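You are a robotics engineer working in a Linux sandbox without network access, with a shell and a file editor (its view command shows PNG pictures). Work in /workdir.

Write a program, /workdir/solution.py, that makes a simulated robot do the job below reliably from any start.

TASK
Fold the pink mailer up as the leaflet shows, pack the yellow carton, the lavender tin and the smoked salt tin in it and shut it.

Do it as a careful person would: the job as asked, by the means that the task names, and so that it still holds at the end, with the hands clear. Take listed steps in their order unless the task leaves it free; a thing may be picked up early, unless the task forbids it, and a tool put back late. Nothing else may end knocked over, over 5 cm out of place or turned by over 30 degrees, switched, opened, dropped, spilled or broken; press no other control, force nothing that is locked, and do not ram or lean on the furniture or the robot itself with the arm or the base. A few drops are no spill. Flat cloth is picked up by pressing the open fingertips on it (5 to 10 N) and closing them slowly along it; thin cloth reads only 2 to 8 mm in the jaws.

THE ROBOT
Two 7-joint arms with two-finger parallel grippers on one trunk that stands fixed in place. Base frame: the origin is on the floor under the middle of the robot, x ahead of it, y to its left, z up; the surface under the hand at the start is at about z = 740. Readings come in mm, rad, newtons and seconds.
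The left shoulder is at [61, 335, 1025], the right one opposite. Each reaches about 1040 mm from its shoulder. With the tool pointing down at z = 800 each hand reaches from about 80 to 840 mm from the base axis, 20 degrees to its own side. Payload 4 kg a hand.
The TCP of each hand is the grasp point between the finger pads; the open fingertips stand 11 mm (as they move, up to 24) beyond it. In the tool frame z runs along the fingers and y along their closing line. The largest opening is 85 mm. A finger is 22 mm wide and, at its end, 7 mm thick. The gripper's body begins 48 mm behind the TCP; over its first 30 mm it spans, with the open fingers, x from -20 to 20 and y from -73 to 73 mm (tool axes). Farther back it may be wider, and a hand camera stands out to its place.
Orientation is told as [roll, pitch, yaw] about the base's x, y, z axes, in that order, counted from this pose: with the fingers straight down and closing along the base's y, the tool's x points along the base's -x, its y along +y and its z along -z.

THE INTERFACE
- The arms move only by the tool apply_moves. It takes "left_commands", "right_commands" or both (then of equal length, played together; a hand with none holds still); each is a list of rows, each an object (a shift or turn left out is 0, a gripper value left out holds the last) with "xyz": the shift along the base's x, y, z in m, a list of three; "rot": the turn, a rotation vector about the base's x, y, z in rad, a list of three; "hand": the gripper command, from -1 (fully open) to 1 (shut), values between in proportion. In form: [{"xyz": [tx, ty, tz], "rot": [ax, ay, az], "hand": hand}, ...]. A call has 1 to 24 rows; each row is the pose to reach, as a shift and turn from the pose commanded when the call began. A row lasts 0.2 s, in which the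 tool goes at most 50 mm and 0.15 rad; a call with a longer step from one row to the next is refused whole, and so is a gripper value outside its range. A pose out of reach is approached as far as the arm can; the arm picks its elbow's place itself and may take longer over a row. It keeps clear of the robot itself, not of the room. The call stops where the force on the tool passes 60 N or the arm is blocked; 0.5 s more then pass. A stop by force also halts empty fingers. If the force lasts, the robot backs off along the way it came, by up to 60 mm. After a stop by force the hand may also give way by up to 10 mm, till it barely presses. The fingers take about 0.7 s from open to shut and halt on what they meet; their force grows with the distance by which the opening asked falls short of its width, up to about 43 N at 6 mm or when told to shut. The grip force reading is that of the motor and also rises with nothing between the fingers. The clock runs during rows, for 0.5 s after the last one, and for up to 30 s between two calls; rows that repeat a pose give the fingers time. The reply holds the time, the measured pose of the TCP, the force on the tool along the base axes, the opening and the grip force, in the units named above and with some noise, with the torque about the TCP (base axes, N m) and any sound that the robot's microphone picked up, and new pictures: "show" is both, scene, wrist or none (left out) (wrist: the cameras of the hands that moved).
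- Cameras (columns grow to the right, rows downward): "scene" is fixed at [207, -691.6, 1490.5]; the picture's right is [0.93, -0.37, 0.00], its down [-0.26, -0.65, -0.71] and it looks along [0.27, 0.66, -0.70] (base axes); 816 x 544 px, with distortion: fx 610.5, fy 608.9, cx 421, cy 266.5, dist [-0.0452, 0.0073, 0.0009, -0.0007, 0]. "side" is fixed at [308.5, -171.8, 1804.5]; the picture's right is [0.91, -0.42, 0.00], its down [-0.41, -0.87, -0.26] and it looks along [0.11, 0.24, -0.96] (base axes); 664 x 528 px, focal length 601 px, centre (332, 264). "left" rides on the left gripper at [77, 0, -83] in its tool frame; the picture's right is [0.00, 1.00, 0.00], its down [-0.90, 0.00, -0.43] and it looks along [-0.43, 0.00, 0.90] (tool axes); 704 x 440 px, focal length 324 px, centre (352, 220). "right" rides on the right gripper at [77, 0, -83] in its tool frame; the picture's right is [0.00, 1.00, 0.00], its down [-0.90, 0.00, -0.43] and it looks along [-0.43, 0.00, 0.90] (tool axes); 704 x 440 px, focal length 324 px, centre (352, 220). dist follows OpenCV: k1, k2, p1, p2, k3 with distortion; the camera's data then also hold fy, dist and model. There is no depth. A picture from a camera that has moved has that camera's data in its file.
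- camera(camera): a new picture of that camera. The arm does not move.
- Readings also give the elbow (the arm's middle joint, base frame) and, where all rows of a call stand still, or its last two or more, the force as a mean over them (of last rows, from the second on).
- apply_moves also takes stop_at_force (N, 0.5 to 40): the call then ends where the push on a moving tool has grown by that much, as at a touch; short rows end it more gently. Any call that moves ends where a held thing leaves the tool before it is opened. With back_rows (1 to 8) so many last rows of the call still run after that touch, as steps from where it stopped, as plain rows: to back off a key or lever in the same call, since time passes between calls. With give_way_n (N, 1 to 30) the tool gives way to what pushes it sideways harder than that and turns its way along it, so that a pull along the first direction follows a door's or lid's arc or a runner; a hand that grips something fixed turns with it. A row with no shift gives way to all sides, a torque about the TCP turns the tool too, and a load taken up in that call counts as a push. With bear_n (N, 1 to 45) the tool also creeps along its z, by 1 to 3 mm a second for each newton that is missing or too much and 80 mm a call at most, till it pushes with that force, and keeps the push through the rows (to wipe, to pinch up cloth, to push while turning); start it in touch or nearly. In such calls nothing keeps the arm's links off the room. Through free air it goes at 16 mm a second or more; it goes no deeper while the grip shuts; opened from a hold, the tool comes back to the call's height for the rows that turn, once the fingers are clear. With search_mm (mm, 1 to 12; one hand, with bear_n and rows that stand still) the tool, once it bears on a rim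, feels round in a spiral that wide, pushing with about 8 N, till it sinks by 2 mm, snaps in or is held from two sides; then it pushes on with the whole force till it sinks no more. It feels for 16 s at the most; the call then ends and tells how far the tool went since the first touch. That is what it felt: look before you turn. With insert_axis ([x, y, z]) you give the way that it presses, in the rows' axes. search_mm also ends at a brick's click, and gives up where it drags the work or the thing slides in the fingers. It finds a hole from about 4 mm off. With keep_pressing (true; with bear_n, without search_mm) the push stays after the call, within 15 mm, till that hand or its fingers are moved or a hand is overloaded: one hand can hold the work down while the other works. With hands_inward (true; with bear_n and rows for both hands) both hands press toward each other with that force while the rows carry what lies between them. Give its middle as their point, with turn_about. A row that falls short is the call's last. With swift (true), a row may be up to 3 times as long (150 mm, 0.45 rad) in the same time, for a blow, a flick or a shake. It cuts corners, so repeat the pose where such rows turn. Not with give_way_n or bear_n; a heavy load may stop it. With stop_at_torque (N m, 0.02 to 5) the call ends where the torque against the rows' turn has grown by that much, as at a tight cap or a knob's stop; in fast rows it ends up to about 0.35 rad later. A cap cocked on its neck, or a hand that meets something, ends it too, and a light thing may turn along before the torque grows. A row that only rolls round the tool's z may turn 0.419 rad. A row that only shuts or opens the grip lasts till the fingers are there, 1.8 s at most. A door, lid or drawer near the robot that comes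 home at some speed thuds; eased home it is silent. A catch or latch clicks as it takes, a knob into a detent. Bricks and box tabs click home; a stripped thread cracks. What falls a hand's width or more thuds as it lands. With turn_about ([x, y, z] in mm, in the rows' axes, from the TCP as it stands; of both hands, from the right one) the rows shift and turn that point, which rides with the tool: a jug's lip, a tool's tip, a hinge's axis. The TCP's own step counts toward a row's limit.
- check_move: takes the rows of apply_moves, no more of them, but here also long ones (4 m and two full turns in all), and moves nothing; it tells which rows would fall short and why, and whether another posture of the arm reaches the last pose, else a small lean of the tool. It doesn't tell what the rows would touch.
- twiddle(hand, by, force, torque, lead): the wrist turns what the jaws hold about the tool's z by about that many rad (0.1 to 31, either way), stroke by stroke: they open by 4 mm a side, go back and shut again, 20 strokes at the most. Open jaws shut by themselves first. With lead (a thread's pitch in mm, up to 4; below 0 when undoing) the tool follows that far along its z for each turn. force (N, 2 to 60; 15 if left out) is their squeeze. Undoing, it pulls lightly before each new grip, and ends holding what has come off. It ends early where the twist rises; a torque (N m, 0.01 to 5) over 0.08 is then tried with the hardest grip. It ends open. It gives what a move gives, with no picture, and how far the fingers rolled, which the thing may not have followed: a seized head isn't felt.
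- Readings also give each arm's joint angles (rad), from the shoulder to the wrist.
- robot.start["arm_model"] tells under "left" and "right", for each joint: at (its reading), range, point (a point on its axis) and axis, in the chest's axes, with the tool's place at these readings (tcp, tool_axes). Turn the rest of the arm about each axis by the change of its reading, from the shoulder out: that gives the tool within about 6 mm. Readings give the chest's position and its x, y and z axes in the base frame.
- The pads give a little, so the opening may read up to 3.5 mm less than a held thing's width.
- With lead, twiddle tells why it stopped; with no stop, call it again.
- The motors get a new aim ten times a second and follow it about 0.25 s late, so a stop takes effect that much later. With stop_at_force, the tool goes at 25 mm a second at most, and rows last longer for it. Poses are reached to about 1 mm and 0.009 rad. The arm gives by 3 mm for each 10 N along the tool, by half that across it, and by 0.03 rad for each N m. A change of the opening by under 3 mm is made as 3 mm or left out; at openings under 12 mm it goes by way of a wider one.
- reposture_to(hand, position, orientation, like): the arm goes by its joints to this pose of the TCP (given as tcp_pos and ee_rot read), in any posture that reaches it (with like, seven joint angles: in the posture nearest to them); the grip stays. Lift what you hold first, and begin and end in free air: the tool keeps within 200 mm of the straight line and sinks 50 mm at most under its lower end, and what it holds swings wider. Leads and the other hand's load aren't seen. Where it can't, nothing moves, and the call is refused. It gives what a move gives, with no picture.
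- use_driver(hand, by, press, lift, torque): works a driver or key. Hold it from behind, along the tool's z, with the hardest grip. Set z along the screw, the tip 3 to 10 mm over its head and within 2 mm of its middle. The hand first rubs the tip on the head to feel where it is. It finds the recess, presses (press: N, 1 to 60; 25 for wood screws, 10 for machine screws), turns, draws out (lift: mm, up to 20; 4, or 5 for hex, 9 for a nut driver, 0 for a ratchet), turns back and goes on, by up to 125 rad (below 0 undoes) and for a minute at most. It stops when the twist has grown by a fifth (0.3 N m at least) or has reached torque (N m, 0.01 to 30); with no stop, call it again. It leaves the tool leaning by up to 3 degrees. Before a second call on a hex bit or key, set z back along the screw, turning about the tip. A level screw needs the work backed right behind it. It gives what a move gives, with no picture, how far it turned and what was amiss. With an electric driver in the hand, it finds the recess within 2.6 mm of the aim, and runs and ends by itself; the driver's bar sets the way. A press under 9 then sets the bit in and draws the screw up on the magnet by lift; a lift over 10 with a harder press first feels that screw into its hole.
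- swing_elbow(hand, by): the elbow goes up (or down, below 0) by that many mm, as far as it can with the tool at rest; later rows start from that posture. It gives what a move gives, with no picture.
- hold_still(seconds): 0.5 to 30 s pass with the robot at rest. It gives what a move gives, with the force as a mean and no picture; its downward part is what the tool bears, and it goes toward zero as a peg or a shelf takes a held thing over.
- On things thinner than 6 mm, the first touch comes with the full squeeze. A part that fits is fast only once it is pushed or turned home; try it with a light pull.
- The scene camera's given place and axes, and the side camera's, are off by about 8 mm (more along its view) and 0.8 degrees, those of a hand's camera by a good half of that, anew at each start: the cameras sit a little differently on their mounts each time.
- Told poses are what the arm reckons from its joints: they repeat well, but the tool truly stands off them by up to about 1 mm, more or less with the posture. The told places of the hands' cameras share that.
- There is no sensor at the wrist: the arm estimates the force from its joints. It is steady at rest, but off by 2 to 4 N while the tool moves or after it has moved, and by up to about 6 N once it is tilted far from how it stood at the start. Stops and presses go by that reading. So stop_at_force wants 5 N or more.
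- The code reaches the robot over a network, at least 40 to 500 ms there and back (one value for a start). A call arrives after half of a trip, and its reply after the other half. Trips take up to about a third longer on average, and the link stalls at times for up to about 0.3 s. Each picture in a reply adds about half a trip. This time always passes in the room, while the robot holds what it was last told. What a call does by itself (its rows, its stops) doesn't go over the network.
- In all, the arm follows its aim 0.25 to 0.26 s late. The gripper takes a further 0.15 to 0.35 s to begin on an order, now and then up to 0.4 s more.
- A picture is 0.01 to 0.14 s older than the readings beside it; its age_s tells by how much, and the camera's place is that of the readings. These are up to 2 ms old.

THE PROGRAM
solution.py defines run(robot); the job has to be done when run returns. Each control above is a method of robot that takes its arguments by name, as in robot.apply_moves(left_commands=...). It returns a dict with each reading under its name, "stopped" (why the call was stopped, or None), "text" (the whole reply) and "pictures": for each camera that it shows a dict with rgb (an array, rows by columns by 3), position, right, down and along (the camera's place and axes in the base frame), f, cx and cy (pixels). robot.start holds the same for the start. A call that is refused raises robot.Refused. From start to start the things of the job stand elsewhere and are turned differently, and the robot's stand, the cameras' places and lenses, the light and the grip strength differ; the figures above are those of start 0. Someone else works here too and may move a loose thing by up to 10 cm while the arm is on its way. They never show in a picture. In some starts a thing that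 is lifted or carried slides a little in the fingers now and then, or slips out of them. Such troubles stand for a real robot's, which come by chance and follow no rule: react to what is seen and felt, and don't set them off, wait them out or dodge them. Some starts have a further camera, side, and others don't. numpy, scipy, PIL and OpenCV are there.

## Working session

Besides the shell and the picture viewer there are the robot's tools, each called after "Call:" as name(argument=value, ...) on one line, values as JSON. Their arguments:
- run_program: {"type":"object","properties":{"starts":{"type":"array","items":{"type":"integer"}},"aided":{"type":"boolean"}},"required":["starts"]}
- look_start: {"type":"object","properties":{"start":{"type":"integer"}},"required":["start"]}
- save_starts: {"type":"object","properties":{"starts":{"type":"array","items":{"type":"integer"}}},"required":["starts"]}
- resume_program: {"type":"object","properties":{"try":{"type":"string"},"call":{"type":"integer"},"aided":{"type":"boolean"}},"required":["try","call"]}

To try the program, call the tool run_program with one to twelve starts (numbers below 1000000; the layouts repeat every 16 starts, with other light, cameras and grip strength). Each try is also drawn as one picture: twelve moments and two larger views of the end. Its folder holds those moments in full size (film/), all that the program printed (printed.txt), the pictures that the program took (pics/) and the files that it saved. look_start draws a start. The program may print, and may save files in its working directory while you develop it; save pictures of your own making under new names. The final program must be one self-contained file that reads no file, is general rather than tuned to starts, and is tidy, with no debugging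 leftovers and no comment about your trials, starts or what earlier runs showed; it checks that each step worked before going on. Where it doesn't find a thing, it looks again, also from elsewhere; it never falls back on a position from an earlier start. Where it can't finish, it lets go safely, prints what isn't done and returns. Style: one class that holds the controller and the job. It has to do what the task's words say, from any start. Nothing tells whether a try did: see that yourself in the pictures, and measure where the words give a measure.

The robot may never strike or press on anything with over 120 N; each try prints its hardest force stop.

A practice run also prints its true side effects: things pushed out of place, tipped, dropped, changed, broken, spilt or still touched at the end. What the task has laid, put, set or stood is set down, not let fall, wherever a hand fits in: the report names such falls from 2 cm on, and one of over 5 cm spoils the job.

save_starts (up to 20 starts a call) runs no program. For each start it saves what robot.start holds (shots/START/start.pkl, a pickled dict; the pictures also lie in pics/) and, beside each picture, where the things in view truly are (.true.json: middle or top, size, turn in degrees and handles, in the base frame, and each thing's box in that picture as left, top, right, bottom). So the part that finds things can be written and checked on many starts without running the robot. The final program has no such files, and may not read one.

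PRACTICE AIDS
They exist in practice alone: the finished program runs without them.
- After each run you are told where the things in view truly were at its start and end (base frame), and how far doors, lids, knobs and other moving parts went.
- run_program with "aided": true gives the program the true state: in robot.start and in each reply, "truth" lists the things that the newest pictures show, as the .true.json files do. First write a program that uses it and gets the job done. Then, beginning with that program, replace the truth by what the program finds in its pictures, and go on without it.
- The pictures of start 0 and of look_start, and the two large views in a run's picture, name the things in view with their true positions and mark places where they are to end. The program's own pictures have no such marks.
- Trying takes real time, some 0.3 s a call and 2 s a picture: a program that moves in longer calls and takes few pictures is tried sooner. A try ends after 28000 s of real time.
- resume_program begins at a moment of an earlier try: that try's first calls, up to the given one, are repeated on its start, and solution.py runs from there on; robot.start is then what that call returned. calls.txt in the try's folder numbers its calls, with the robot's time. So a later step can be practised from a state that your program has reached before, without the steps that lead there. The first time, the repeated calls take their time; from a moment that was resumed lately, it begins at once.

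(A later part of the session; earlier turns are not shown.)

Call:
run_program(starts=[113,119,104,102,107,110], aided=true)

```text
start 113: the program ran to its end; ended at 181 s after 172 calls; force stops 2, the hardest at 60 N; side effects: none; picture: runs/065_start113/film.png
truly, at the start (base frame, mm): pink mailer middle [446.0, 102.0, 741.0], turned -86.0 degrees; yellow carton middle [746.0, -187.0, 755.0], turned 111.0 degrees; pink mailer inside top [450.0, 102.0, 743.0], turned -86.0 degrees; lavender tin middle [596.0, -244.0, 756.0], turned 111.0 degrees; smoked salt tin middle [671.0, -215.0, 756.0], turned 111.0 degrees; pink mailer left back ear middle [521.0, 216.0, 741.0], turned to 0.0 degrees (shut 90.0, open 0.0); pink mailer back wall middle [531.0, 108.0, 741.0], turned to -0.0 degrees (shut 90.0, open 0.0); pink mailer left outer wall middle [437.0, 220.0, 741.0], turned to -0.0 degrees (shut 90.0, open 0.0); pink mailer left lid wing middle [606.0, 214.0, 741.0], turned to 0.0 degrees (shut 90.0, open 0.0); pink mailer left wall top middle [435.0, 254.0, 741.0], turned to 0.0 degrees (shut 90.0, open 0.0); pink mailer lid middle [613.0, 114.0, 741.0], turned to -0.0 degrees (shut 90.0, open 0.0); pink mailer left inner wall middle [432.0, 287.0, 741.0], turned to 0.0 degrees (shut 90.0, open 0.0); pink mailer left front ear middle [355.0, 204.0, 741.0], turned to -0.0 degrees (shut 90.0, open 0.0); orange prep tray middle [673.0, -215.0, 745.0], turned 111.0 degrees; pink mailer front wall middle [362.0, 95.0, 741.0], turned to 0.0 degrees (shut 90.0, open 0.0); pink mailer right back ear middle [537.0, 0.0, 741.0], turned to 0.0 degrees (shut 90.0, open 0.0)
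truly, at the end (base frame, mm): pink mailer middle [445.0, 82.0, 742.0], turned -81.0 degrees; yellow carton middle [746.0, -187.0, 755.0], turned 111.0 degrees; pink mailer inside top [449.0, 82.0, 743.0], turned -81.0 degrees; lavender tin middle [596.0, -244.0, 756.0], turned 111.0 degrees; smoked salt tin middle [671.0, -215.0, 756.0], turned 111.0 degrees; pink mailer back wall middle [529.0, 95.0, 742.0], turned to 0.0 degrees (shut 90.0, open 0.0); pink mailer left back ear middle [510.0, 202.0, 742.0], turned to 0.1 degrees (shut 90.0, open 0.0); pink mailer left outer wall middle [426.0, 199.0, 742.0], turned to 0.1 degrees (shut 90.0, open 0.0); pink mailer front wall middle [362.0, 68.0, 742.0], turned to 1.1 degrees (shut 90.0, open 0.0); pink mailer lid middle [611.0, 109.0, 742.0], turned to -0.0 degrees (shut 90.0, open 0.0); pink mailer right back ear middle [545.0, -12.0, 742.0], turned to 0.3 degrees (shut 90.0, open 0.0); pink mailer right outer wall middle [465.0, -36.0, 742.0], turned to 0.0 degrees (shut 90.0, open 0.0); pink mailer left wall top middle [421.0, 232.0, 742.0], turned to -0.1 degrees (shut 90.0, open 0.0); pink mailer right front ear middle [381.0, -39.0, 742.0], turned to 0.0 degrees (shut 90.0, open 0.0); pink mailer left front ear middle [346.0, 175.0, 742.0], turned to 0.0 degrees (shut 90.0, open 0.0); pink mailer left lid wing middle [595.0, 207.0, 742.0], turned to 0.1 degrees (shut 90.0, open 0.0)
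truly, parts that move: pink mailer left back ear turns from 90 (shut) to 0 (open) degrees: 0 at the start, 0 to 0.1 on the way, 0.1 at the end; pink mailer back wall turns from 90 (shut) to 0 (open) degrees: -0 at the start, -0 to 0.2 on the way, 0 at the end; pink mailer left outer wall turns from 90 (shut) to 0 (open) degrees: -0 at the start, -0 to 0.6 on the way, 0.1 at the end; pink mailer left lid wing turns from 90 (shut) to 0 (open) degrees: 0 at the start, 0 to 0.1 on the way, 0.1 at the end; pink mailer left wall top turns from 90 (shut) to 0 (open) degrees: 0 at the start, -0.1 to 0 on the way, -0.1 at the end; pink mailer lid turns from 90 (shut) to 0 (open) degrees: -0 at the start, -0.1 to -0 on the way, -0 at the end; pink mailer left inner wall turns from 90 (shut) to 0 (open) degrees: 0 at the start, 0 to 0 on the way, 0 at the end; pink mailer left front ear turns from 90 (shut) to 0 (open) degrees: -0 at the start, -0 to -0 on the way, 0 at the end
(0, 54, 36, 0) P8 d2.2 w9 | P8 d1.7 w11 | P9 d2.2 w11
(5, 50, 36, -1) P15  STOP3 | P14 d1.0 w9 | P13 d1.0 w10
(5, 53, 27, 0) P10 d0.7 w11 | P8 d0.7 w10 | P9 d0.4 w11
(5, 53, 36, -1) P11  STOP3 | P9 d0.6 w11 | P12 d0.4 w10
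(8, 53, 36, 0) P9 d0.5 w11 | P11 d0.2 w10 | P12 d0.1 w11

start 119: the program ran to its end; ended at 192 s after 176 calls; force stops 0; side effects: none; picture: runs/065_start119/film.png
truly, at the start (base frame, mm): pink mailer middle [497.0, 164.0, 741.0], turned -91.0 degrees; yellow carton middle [622.0, -260.0, 755.0], turned -68.0 degrees; pink mailer inside top [501.0, 163.0, 743.0], turned -91.0 degrees; lavender tin middle [771.0, -200.0, 756.0], turned -68.0 degrees; smoked salt tin middle [697.0, -230.0, 756.0], turned -68.0 degrees; pink mailer left outer wall middle [500.0, 282.0, 741.0], turned to -0.0 degrees (shut 90.0, open 0.0); pink mailer left wall top middle [500.0, 316.0, 741.0], turned to 0.0 degrees (shut 90.0, open 0.0); pink mailer left front ear middle [416.0, 274.0, 741.0], turned to -0.0 degrees (shut 90.0, open 0.0); pink mailer left back ear middle [583.0, 270.0, 741.0], turned to 0.0 degrees (shut 90.0, open 0.0); pink mailer front wall middle [413.0, 165.0, 741.0], turned to 0.0 degrees (shut 90.0, open 0.0); pink mailer back wall middle [582.0, 162.0, 741.0], turned to -0.0 degrees (shut 90.0, open 0.0); pink mailer left inner wall middle [501.0, 350.0, 741.0], turned to 0.0 degrees (shut 90.0, open 0.0); pink mailer left lid wing middle [667.0, 259.0, 741.0], turned to 0.0 degrees (shut 90.0, open 0.0); pink mailer right outer wall middle [495.0, 45.0, 741.0], turned to -0.0 degrees (shut 90.0, open 0.0); pink mailer lid middle [665.0, 160.0, 741.0], turned to -0.0 degrees (shut 90.0, open 0.0); pink mailer right front ear middle [412.0, 57.0, 741.0], turned to -0.0 degrees (shut 90.0, open 0.0)
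truly, at the end (base frame, mm): pink mailer middle [488.0, 157.0, 742.0], turned -88.0 degrees; yellow carton middle [622.0, -260.0, 755.0], turned -68.0 degrees; pink mailer inside top [492.0, 157.0, 743.0], turned -88.0 degrees; lavender tin middle [771.0, -200.0, 756.0], turned -68.0 degrees; smoked salt tin middle [697.0, -230.0, 756.0], turned -68.0 degrees; pink mailer back wall middle [573.0, 160.0, 741.0], turned to 0.0 degrees (shut 90.0, open 0.0); pink mailer left back ear middle [567.0, 269.0, 742.0], turned to 0.1 degrees (shut 90.0, open 0.0); pink mailer left outer wall middle [484.0, 276.0, 742.0], turned to 0.3 degrees (shut 90.0, open 0.0); pink mailer front wall middle [404.0, 154.0, 742.0], turned to 1.1 degrees (shut 90.0, open 0.0); pink mailer right back ear middle [575.0, 51.0, 742.0], turned to 0.3 degrees (shut 90.0, open 0.0); pink mailer lid middle [656.0, 163.0, 742.0], turned to 0.0 degrees (shut 90.0, open 0.0); pink mailer right outer wall middle [493.0, 38.0, 742.0], turned to 0.0 degrees (shut 90.0, open 0.0); pink mailer left wall top middle [482.0, 310.0, 742.0], turned to -0.1 degrees (shut 90.0, open 0.0); pink mailer left front ear middle [401.0, 262.0, 742.0], turned to -0.0 degrees (shut 90.0, open 0.0); pink mailer right front ear middle [409.0, 45.0, 742.0], turned to 0.1 degrees (shut 90.0, open 0.0); pink mailer left lid wing middle [652.0, 263.0, 742.0], turned to 0.0 degrees (shut 90.0, open 0.0)
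truly, parts that move: pink mailer left outer wall turns from 90 (shut) to 0 (open) degrees: -0 at the start, -0 to 0.4 on the way, 0.3 at the end; pink mailer left wall top turns from 90 (shut) to 0 (open) degrees: 0 at the start, -0.1 to 0 on the way, -0.1 at the end; pink mailer left front ear turns from 90 (shut) to 0 (open) degrees: -0 at the start, -0 to -0 on the way, -0 at the end; pink mailer left back ear turns from 90 (shut) to 0 (open) degrees: 0 at the start, 0 to 0.1 on the way, 0.1 at the end; pink mailer front wall turns from 90 (shut) to 0 (open) degrees: 0 at the start, 0 to 11.5 on the way, 1.1 at the end; pink mailer back wall turns from 90 (shut) to 0 (open) degrees: -0 at the start, -0 to 0.2 on the way, 0 at the end; pink mailer left inner wall turns from 90 (shut) to 0 (open) degrees: 0 at the start, 0 to 0 on the way, 0 at the end; pink mailer left lid wing turns from 90 (shut) to 0 (open) degrees: 0 at the start, 0 to 0 on the way, 0 at the end
(0, 54, 36, 0) P10 d1.7 w11 | P9 d2.6 w10 | P9 d1.7 w11
(5, 50, 36, -1) P15 d1.1 w8 | P14 d1.2 w9 | P16 d1.0 w9
(5, 53, 27, 0) P10 d0.2 w11 | P11 d0.6 w11 | P11 d0.3 w11
(5, 53, 36, -1) P12 d0.5 w12 | P12 d0.5 w10 | P11 d0.4 w10
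(8, 53, 36, 0) P10 d0.0 w11 | P13 d0.0 w10 | P9 d0.1 w11

start 104: the program ran to its end; ended at 221 s after 172 calls; force stops 1, the hardest at 60 N; side effects: none; picture: runs/065_start104/film.png
truly, at the start (base frame, mm): pink mailer middle [339.0, 149.0, 741.0], turned -75.0 degrees; yellow carton middle [306.0, -183.0, 755.0], turned -163.0 degrees; pink mailer inside top [343.0, 150.0, 743.0], turned -75.0 degrees; lavender tin middle [354.0, -336.0, 756.0], turned -163.0 degrees; smoked salt tin middle [330.0, -260.0, 756.0], turned -163.0 degrees; pink mailer right lid wing middle [527.0, 97.0, 741.0], turned to 0.0 degrees (shut 90.0, open 0.0); pink mailer lid middle [500.0, 193.0, 741.0], turned to -0.0 degrees (shut 90.0, open 0.0); pink mailer tuck flap middle [577.0, 214.0, 741.0], turned to -0.0 degrees (shut 90.0, open 0.0); pink mailer right back ear middle [448.0, 66.0, 741.0], turned to 0.0 degrees (shut 90.0, open 0.0); pink mailer back wall middle [421.0, 172.0, 741.0], turned to -0.0 degrees (shut 90.0, open 0.0); mailer leaflet middle [755.0, 43.0, 873.0], turned -87.0 degrees; pink mailer left lid wing middle [475.0, 289.0, 741.0], turned to 0.0 degrees (shut 90.0, open 0.0); pink mailer right outer wall middle [370.0, 35.0, 741.0], turned to -0.0 degrees (shut 90.0, open 0.0); pink mailer right wall top middle [379.0, 2.0, 741.0], turned to 0.0 degrees (shut 90.0, open 0.0); pink mailer left back ear middle [391.0, 276.0, 741.0], turned to 0.0 degrees (shut 90.0, open 0.0); pink mailer right inner wall middle [388.0, -30.0, 741.0], turned to 0.0 degrees (shut 90.0, open 0.0)
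truly, at the end (base frame, mm): pink mailer middle [308.0, 128.0, 742.0], turned -75.0 degrees; yellow carton middle [306.0, -183.0, 755.0], turned -163.0 degrees; pink mailer inside top [311.0, 129.0, 743.0], turned -75.0 degrees; lavender tin middle [354.0, -336.0, 756.0], turned -163.0 degrees; smoked salt tin middle [330.0, -260.0, 756.0], turned -163.0 degrees; pink mailer back wall middle [389.0, 150.0, 742.0], turned to 0.0 degrees (shut 90.0, open 0.0); pink mailer left back ear middle [359.0, 255.0, 742.0], turned to 0.1 degrees (shut 90.0, open 0.0); pink mailer left outer wall middle [276.0, 243.0, 742.0], turned to 0.1 degrees (shut 90.0, open 0.0); pink mailer lid middle [469.0, 172.0, 742.0], turned to -0.0 degrees (shut 90.0, open 0.0); pink mailer front wall middle [226.0, 106.0, 742.0], turned to 1.0 degrees (shut 90.0, open 0.0); pink mailer right back ear middle [417.0, 45.0, 742.0], turned to 0.3 degrees (shut 90.0, open 0.0); pink mailer left wall top middle [267.0, 276.0, 742.0], turned to -0.1 degrees (shut 90.0, open 0.0); pink mailer right outer wall middle [339.0, 13.0, 742.0], turned to 0.1 degrees (shut 90.0, open 0.0); pink mailer right front ear middle [256.0, 1.0, 742.0], turned to -0.0 degrees (shut 90.0, open 0.0); pink mailer left lid wing middle [443.0, 268.0, 742.0], turned to 0.0 degrees (shut 90.0, open 0.0); pink mailer left front ear middle [199.0, 211.0, 742.0], turned to -0.0 degrees (shut 90.0, open 0.0)
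truly, parts that move: pink mailer right lid wing turns from 90 (shut) to 0 (open) degrees: 0 at the start, 0 to 0 on the way, 0 at the end; pink mailer lid turns from 90 (shut) to 0 (open) degrees: -0 at the start, -0 to -0 on the way, -0 at the end; pink mailer tuck flap turns from 90 (shut) to 0 (open) degrees: -0 at the start, -0 to -0 on the way, -0 at the end; pink mailer right back ear turns from 90 (shut) to 0 (open) degrees: 0 at the start, 0 to 0.3 on the way, 0.3 at the end; pink mailer back wall turns from 90 (shut) to 0 (open) degrees: -0 at the start, -0 to -0 on the way, 0 at the end; pink mailer left lid wing turns from 90 (shut) to 0 (open) degrees: 0 at the start, 0 to 0 on the way, 0 at the end; pink mailer right outer wall turns from 90 (shut) to 0 (open) degrees: -0 at the start, -0 to 0.1 on the way, 0.1 at the end; pink mailer right wall top turns from 90 (shut) to 0 (open) degrees: 0 at the start, 0 to 0 on the way, 0 at the end
(0, 54, 36, 0) P10 d0.1 w11 | P10 d0.2 w11 | P9 d0.1 w11
(5, 50, 36, -1) P15 d0.3 w10 | P15 d0.1 w10 | P14 d0.2 w10
(5, 53, 27, 0) P11 d0.1 w10 | P10 d0.2 w11 | P10 d0.2 w11
(5, 53, 36, -1) P10 d0.2 w11 | P11 d0.2 w11 | P10 d0.2 w12
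(8, 53, 36, 0) P10 d0.2 w11 |  STOP1 | P10 d0.2 w11

start 102: the program ran to its end; ended at 186 s after 176 calls; force stops 0; side effects: none; picture: runs/065_start102/film.png
truly, at the start (base frame, mm): pink mailer middle [464.0, 230.0, 741.0], turned -73.0 degrees; yellow carton middle [673.0, 49.0, 755.0], turned -174.0 degrees; pink mailer inside top [468.0, 231.0, 743.0], turned -73.0 degrees; lavender tin middle [690.0, -110.0, 756.0], turned -174.0 degrees; smoked salt tin middle [682.0, -30.0, 756.0], turned -174.0 degrees; pink mailer left back ear middle [512.0, 358.0, 741.0], turned to 0.0 degrees (shut 90.0, open 0.0); pink mailer left outer wall middle [429.0, 344.0, 741.0], turned to -0.0 degrees (shut 90.0, open 0.0); pink mailer left wall top middle [420.0, 376.0, 741.0], turned to 0.0 degrees (shut 90.0, open 0.0); pink mailer back wall middle [545.0, 254.0, 741.0], turned to -0.0 degrees (shut 90.0, open 0.0); pink mailer left inner wall middle [410.0, 408.0, 741.0], turned to 0.0 degrees (shut 90.0, open 0.0); pink mailer left lid wing middle [596.0, 373.0, 741.0], turned to 0.0 degrees (shut 90.0, open 0.0); pink mailer left front ear middle [353.0, 310.0, 741.0], turned to -0.0 degrees (shut 90.0, open 0.0); pink mailer lid middle [624.0, 278.0, 741.0], turned to -0.0 degrees (shut 90.0, open 0.0); pink mailer front wall middle [383.0, 205.0, 741.0], turned to 0.0 degrees (shut 90.0, open 0.0); pink mailer right inner wall middle [518.0, 51.0, 741.0], turned to 0.0 degrees (shut 90.0, open 0.0); pink mailer right back ear middle [575.0, 150.0, 741.0], turned to 0.0 degrees (shut 90.0, open 0.0)
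truly, at the end (base frame, mm): pink mailer middle [448.0, 221.0, 742.0], turned -72.0 degrees; yellow carton middle [673.0, 49.0, 755.0], turned -174.0 degrees; pink mailer inside top [452.0, 222.0, 743.0], turned -72.0 degrees; lavender tin middle [690.0, -110.0, 756.0], turned -174.0 degrees; smoked salt tin middle [682.0, -30.0, 756.0], turned -174.0 degrees; pink mailer back wall middle [529.0, 247.0, 742.0], turned to 0.0 degrees (shut 90.0, open 0.0); pink mailer left back ear middle [494.0, 350.0, 742.0], turned to 0.1 degrees (shut 90.0, open 0.0); pink mailer left outer wall middle [412.0, 335.0, 742.0], turned to 0.1 degrees (shut 90.0, open 0.0); pink mailer front wall middle [368.0, 196.0, 742.0], turned to 1.0 degrees (shut 90.0, open 0.0); pink mailer right back ear middle [560.0, 143.0, 742.0], turned to 0.1 degrees (shut 90.0, open 0.0); pink mailer lid middle [608.0, 272.0, 742.0], turned to -0.0 degrees (shut 90.0, open 0.0); pink mailer right outer wall middle [484.0, 108.0, 742.0], turned to 0.0 degrees (shut 90.0, open 0.0); pink mailer left wall top middle [402.0, 367.0, 742.0], turned to -0.0 degrees (shut 90.0, open 0.0); pink mailer right front ear middle [402.0, 92.0, 742.0], turned to -0.0 degrees (shut 90.0, open 0.0); pink mailer left front ear middle [336.0, 300.0, 742.0], turned to -0.0 degrees (shut 90.0, open 0.0); pink mailer left lid wing middle [578.0, 367.0, 742.0], turned to 0.0 degrees (shut 90.0, open 0.0)
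truly, parts that move: pink mailer left back ear turns from 90 (shut) to 0 (open) degrees: 0 at the start, 0 to 0.1 on the way, 0.1 at the end; pink mailer left outer wall turns from 90 (shut) to 0 (open) degrees: -0 at the start, -0 to 0.2 on the way, 0.1 at the end; pink mailer left wall top turns from 90 (shut) to 0 (open) degrees: 0 at the start, 0 to 0 on the way, -0 at the end; pink mailer back wall turns from 90 (shut) to 0 (open) degrees: -0 at the start, -0 to 0.1 on the way, 0 at the end; pink mailer left inner wall turns from 90 (shut) to 0 (open) degrees: 0 at the start, 0 to 0 on the way, 0 at the end; pink mailer left lid wing turns from 90 (shut) to 0 (open) degrees: 0 at the start, 0 to 0 on the way, 0 at the end; pink mailer left front ear turns from 90 (shut) to 0 (open) degrees: -0 at the start, -0 to -0 on the way, -0 at the end; pink mailer lid turns from 90 (shut) to 0 (open) degrees: -0 at the start, -0 to -0 on the way, -0 at the end
(0, 54, 36, 0) P9 d0.8 w11 | P11 d1.2 w10 | P9 d0.5 w11
(5, 50, 36, -1) P17 d0.4 w8 | P15 d0.1 w8 | P17 d0.4 w8
(5, 53, 27, 0) P11 d0.1 w10 | P13 d0.0 w10 | P13 d0.0 w10
(5, 53, 36, -1) P13 d0.2 w10 | P12 d0.1 w10 | P13 d0.1 w11
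(8, 53, 36, 0) P12 d0.1 w10 | P11 d0.0 w10 | P12 d0.1 w10

start 107: the program ran to its end; ended at 204 s after 176 calls; force stops 0; side effects: none; picture: runs/065_start107/film.png
truly, at the start (base frame, mm): pink mailer middle [399.0, 277.0, 741.0], turned -89.0 degrees; yellow carton middle [667.0, -112.0, 755.0], turned 92.0 degrees; pink mailer inside top [403.0, 277.0, 743.0], turned -89.0 degrees; lavender tin middle [507.0, -118.0, 756.0], turned 92.0 degrees; smoked salt tin middle [587.0, -115.0, 756.0], turned 92.0 degrees; orange prep tray middle [589.0, -115.0, 745.0], turned 92.0 degrees; pink mailer back wall middle [484.0, 277.0, 741.0], turned to -0.0 degrees (shut 90.0, open 0.0); pink mailer left back ear middle [481.0, 386.0, 741.0], turned to 0.0 degrees (shut 90.0, open 0.0); pink mailer left outer wall middle [398.0, 396.0, 741.0], turned to -0.0 degrees (shut 90.0, open 0.0); pink mailer left wall top middle [398.0, 429.0, 741.0], turned to 0.0 degrees (shut 90.0, open 0.0); pink mailer front wall middle [315.0, 276.0, 741.0], turned to 0.0 degrees (shut 90.0, open 0.0); pink mailer left front ear middle [315.0, 385.0, 741.0], turned to -0.0 degrees (shut 90.0, open 0.0); pink mailer left inner wall middle [397.0, 463.0, 741.0], turned to 0.0 degrees (shut 90.0, open 0.0); pink mailer left lid wing middle [566.0, 377.0, 741.0], turned to 0.0 degrees (shut 90.0, open 0.0); pink mailer lid middle [566.0, 278.0, 741.0], turned to -0.0 degrees (shut 90.0, open 0.0); pink mailer right back ear middle [483.0, 169.0, 741.0], turned to 0.0 degrees (shut 90.0, open 0.0)
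truly, at the end (base frame, mm): pink mailer middle [380.0, 275.0, 742.0], turned -88.0 degrees; yellow carton middle [667.0, -112.0, 755.0], turned 92.0 degrees; pink mailer inside top [384.0, 275.0, 743.0], turned -88.0 degrees; lavender tin middle [507.0, -118.0, 756.0], turned 92.0 degrees; smoked salt tin middle [587.0, -115.0, 756.0], turned 92.0 degrees; pink mailer back wall middle [464.0, 279.0, 742.0], turned to 0.0 degrees (shut 90.0, open 0.0); pink mailer left back ear middle [458.0, 387.0, 742.0], turned to 0.1 degrees (shut 90.0, open 0.0); pink mailer left outer wall middle [375.0, 394.0, 742.0], turned to 0.0 degrees (shut 90.0, open 0.0); pink mailer front wall middle [295.0, 272.0, 742.0], turned to 1.2 degrees (shut 90.0, open 0.0); pink mailer right back ear middle [467.0, 170.0, 742.0], turned to 0.0 degrees (shut 90.0, open 0.0); pink mailer lid middle [547.0, 282.0, 742.0], turned to -0.0 degrees (shut 90.0, open 0.0); pink mailer right outer wall middle [384.0, 156.0, 742.0], turned to 0.0 degrees (shut 90.0, open 0.0); pink mailer left wall top middle [373.0, 428.0, 742.0], turned to -0.0 degrees (shut 90.0, open 0.0); pink mailer right front ear middle [301.0, 163.0, 742.0], turned to -0.0 degrees (shut 90.0, open 0.0); pink mailer left front ear middle [292.0, 380.0, 742.0], turned to -0.0 degrees (shut 90.0, open 0.0); pink mailer left lid wing middle [543.0, 381.0, 742.0], turned to 0.0 degrees (shut 90.0, open 0.0)
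truly, parts that move: pink mailer back wall turns from 90 (shut) to 0 (open) degrees: -0 at the start, -0 to -0 on the way, 0 at the end; pink mailer left back ear turns from 90 (shut) to 0 (open) degrees: 0 at the start, 0 to 0.1 on the way, 0.1 at the end; pink mailer left outer wall turns from 90 (shut) to 0 (open) degrees: -0 at the start, -0 to 0.1 on the way, 0 at the end; pink mailer left wall top turns from 90 (shut) to 0 (open) degrees: 0 at the start, 0 to 0 on the way, -0 at the end; pink mailer front wall turns from 90 (shut) to 0 (open) degrees: 0 at the start, 0 to 11.1 on the way, 1.2 at the end; pink mailer left front ear turns from 90 (shut) to 0 (open) degrees: -0 at the start, -0 to -0 on the way, -0 at the end; pink mailer left inner wall turns from 90 (shut) to 0 (open) degrees: 0 at the start, 0 to 0 on the way, 0 at the end; pink mailer left lid wing turns from 90 (shut) to 0 (open) degrees: 0 at the start, 0 to 0 on the way, 0 at the end
(0, 54, 36, 0) P8 d0.8 w11 | P8 d1.0 w10 | P8 d0.5 w9
(5, 50, 36, -1) P14 d0.3 w10 | P11 d0.5 w9 | P13 d0.4 w10
(5, 53, 27, 0) P9 d0.0 w10 | P11 d0.1 w10 | P9 d0.0 w11
(5, 53, 36, -1) P8 d0.0 w11 | P8 d0.1 w11 | P8 d0.0 w11
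(8, 53, 36, 0) P9 d0.1 w9 | P10 d0.0 w11 | P9 d0.0 w11

start 110: the program ran to its end; ended at 224 s after 176 calls; force stops 0; side effects: none; picture: runs/065_start110/film.png
truly, at the start (base frame, mm): pink mailer middle [465.0, 305.0, 741.0], turned -155.0 degrees; yellow carton middle [426.0, -188.0, 755.0], turned -18.0 degrees; pink mailer inside top [466.0, 302.0, 743.0], turned -155.0 degrees; lavender tin middle [476.0, -36.0, 756.0], turned -18.0 degrees; smoked salt tin middle [451.0, -112.0, 756.0], turned -18.0 degrees; orange prep tray middle [450.0, -114.0, 745.0], turned -18.0 degrees; pink mailer back wall middle [501.0, 229.0, 741.0], turned to -0.0 degrees (shut 90.0, open 0.0); pink mailer front wall middle [429.0, 381.0, 741.0], turned to 0.0 degrees (shut 90.0, open 0.0); pink mailer right outer wall middle [357.0, 254.0, 741.0], turned to -0.0 degrees (shut 90.0, open 0.0); pink mailer right back ear middle [402.0, 184.0, 741.0], turned to 0.0 degrees (shut 90.0, open 0.0); pink mailer tuck flap middle [570.0, 82.0, 741.0], turned to -0.0 degrees (shut 90.0, open 0.0); pink mailer left outer wall middle [572.0, 356.0, 741.0], turned to -0.0 degrees (shut 90.0, open 0.0); pink mailer left back ear middle [598.0, 277.0, 741.0], turned to 0.0 degrees (shut 90.0, open 0.0); pink mailer right wall top middle [326.0, 240.0, 741.0], turned to -0.0 degrees (shut 90.0, open 0.0); pink mailer right front ear middle [331.0, 334.0, 741.0], turned to -0.0 degrees (shut 90.0, open 0.0); pink mailer lid middle [536.0, 154.0, 741.0], turned to -0.0 degrees (shut 90.0, open 0.0)
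truly, at the end (base frame, mm): pink mailer middle [491.0, 361.0, 742.0], turned -162.0 degrees; yellow carton middle [426.0, -188.0, 755.0], turned -18.0 degrees; pink mailer inside top [492.0, 357.0, 743.0], turned -162.0 degrees; lavender tin middle [476.0, -36.0, 756.0], turned -18.0 degrees; smoked salt tin middle [451.0, -112.0, 756.0], turned -18.0 degrees; pink mailer back wall middle [517.0, 281.0, 742.0], turned to 0.0 degrees (shut 90.0, open 0.0); pink mailer right back ear middle [413.0, 248.0, 742.0], turned to 0.1 degrees (shut 90.0, open 0.0); pink mailer right outer wall middle [378.0, 324.0, 742.0], turned to 0.3 degrees (shut 90.0, open 0.0); pink mailer left back ear middle [620.0, 316.0, 742.0], turned to 0.5 degrees (shut 90.0, open 0.0); pink mailer front wall middle [465.0, 441.0, 742.0], turned to 1.0 degrees (shut 90.0, open 0.0); pink mailer lid middle [543.0, 202.0, 742.0], turned to -0.0 degrees (shut 90.0, open 0.0); pink mailer left outer wall middle [604.0, 398.0, 742.0], turned to 0.2 degrees (shut 90.0, open 0.0); pink mailer right wall top middle [346.0, 314.0, 742.0], turned to -0.1 degrees (shut 90.0, open 0.0); pink mailer left front ear middle [569.0, 474.0, 742.0], turned to 0.0 degrees (shut 90.0, open 0.0); pink mailer right lid wing middle [448.0, 171.0, 742.0], turned to 0.3 degrees (shut 90.0, open 0.0); pink mailer right front ear middle [362.0, 407.0, 742.0], turned to -0.0 degrees (shut 90.0, open 0.0)
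truly, parts that move: pink mailer back wall turns from 90 (shut) to 0 (open) degrees: -0 at the start, -0 to 0.2 on the way, 0 at the end; pink mailer front wall turns from 90 (shut) to 0 (open) degrees: 0 at the start, 0 to 13.5 on the way, 1 at the end; pink mailer right outer wall turns from 90 (shut) to 0 (open) degrees: -0 at the start, -0 to 0.8 on the way, 0.3 at the end; pink mailer right back ear turns from 90 (shut) to 0 (open) degrees: 0 at the start, 0 to 0.1 on the way, 0.1 at the end; pink mailer tuck flap turns from 90 (shut) to 0 (open) degrees: -0 at the start, -0 to -0 on the way, -0 at the end; pink mailer left outer wall turns from 90 (shut) to 0 (open) degrees: -0 at the start, -0 to 0.8 on the way, 0.2 at the end; pink mailer left back ear turns from 90 (shut) to 0 (open) degrees: 0 at the start, 0 to 0.5 on the way, 0.5 at the end; pink mailer right wall top turns from 90 (shut) to 0 (open) degrees: -0 at the start, -0.1 to -0 on the way, -0.1 at the end
(0, 54, 36, 0) P16 d0.4 w13 | P15 d0.3 w14 | P16 d0.2 w13
(5, 50, 36, -1) P21 d1.4 w12 | P22 d1.6 w12 | P21 d1.6 w12
(5, 53, 27, 0) P19 d1.2 w14 | P19 d0.8 w13 | P20 d0.6 w14
(5, 53, 36, -1) P17 d0.4 w12 | P18 d0.5 w12 | P19 d0.6 w13
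(8, 53, 36, 0) P21 d0.8 w13 | P18 d1.5 w12 | P16 d2.3 w13
```

```bash
cd /workdir && cat mk.sh && grep -n "raise_front" p3.py p4.py && wc -l p*.py
```

```text
#!/bin/bash
# mk.sh        -> job.py and solution.py (final form)
# mk.sh dev [STOP_AFTER] -> solution.py with logging, state saving and resume
cd /workdir
( cat p0.py; echo; cat p1.py; echo; cat p2.py; echo; cat p3.py p4.py ) > job.py
if [ "$1" = dev ]; then ( cat job.py; echo "STOP_AFTER = '$2'"; cat dev.py ) > solution.py; else cp job.py solution.py; fi
python3 -c "import ast;ast.parse(open('solution.py').read())"
p3.py:182:    def raise_front(self):
p4.py:234:        self.fold('raising the front wall', self.raise_front, {'front': 55})
  197 p0.py
  264 p1.py
  218 p2.py
  412 p3.py
  278 p4.py
 1369 total
```

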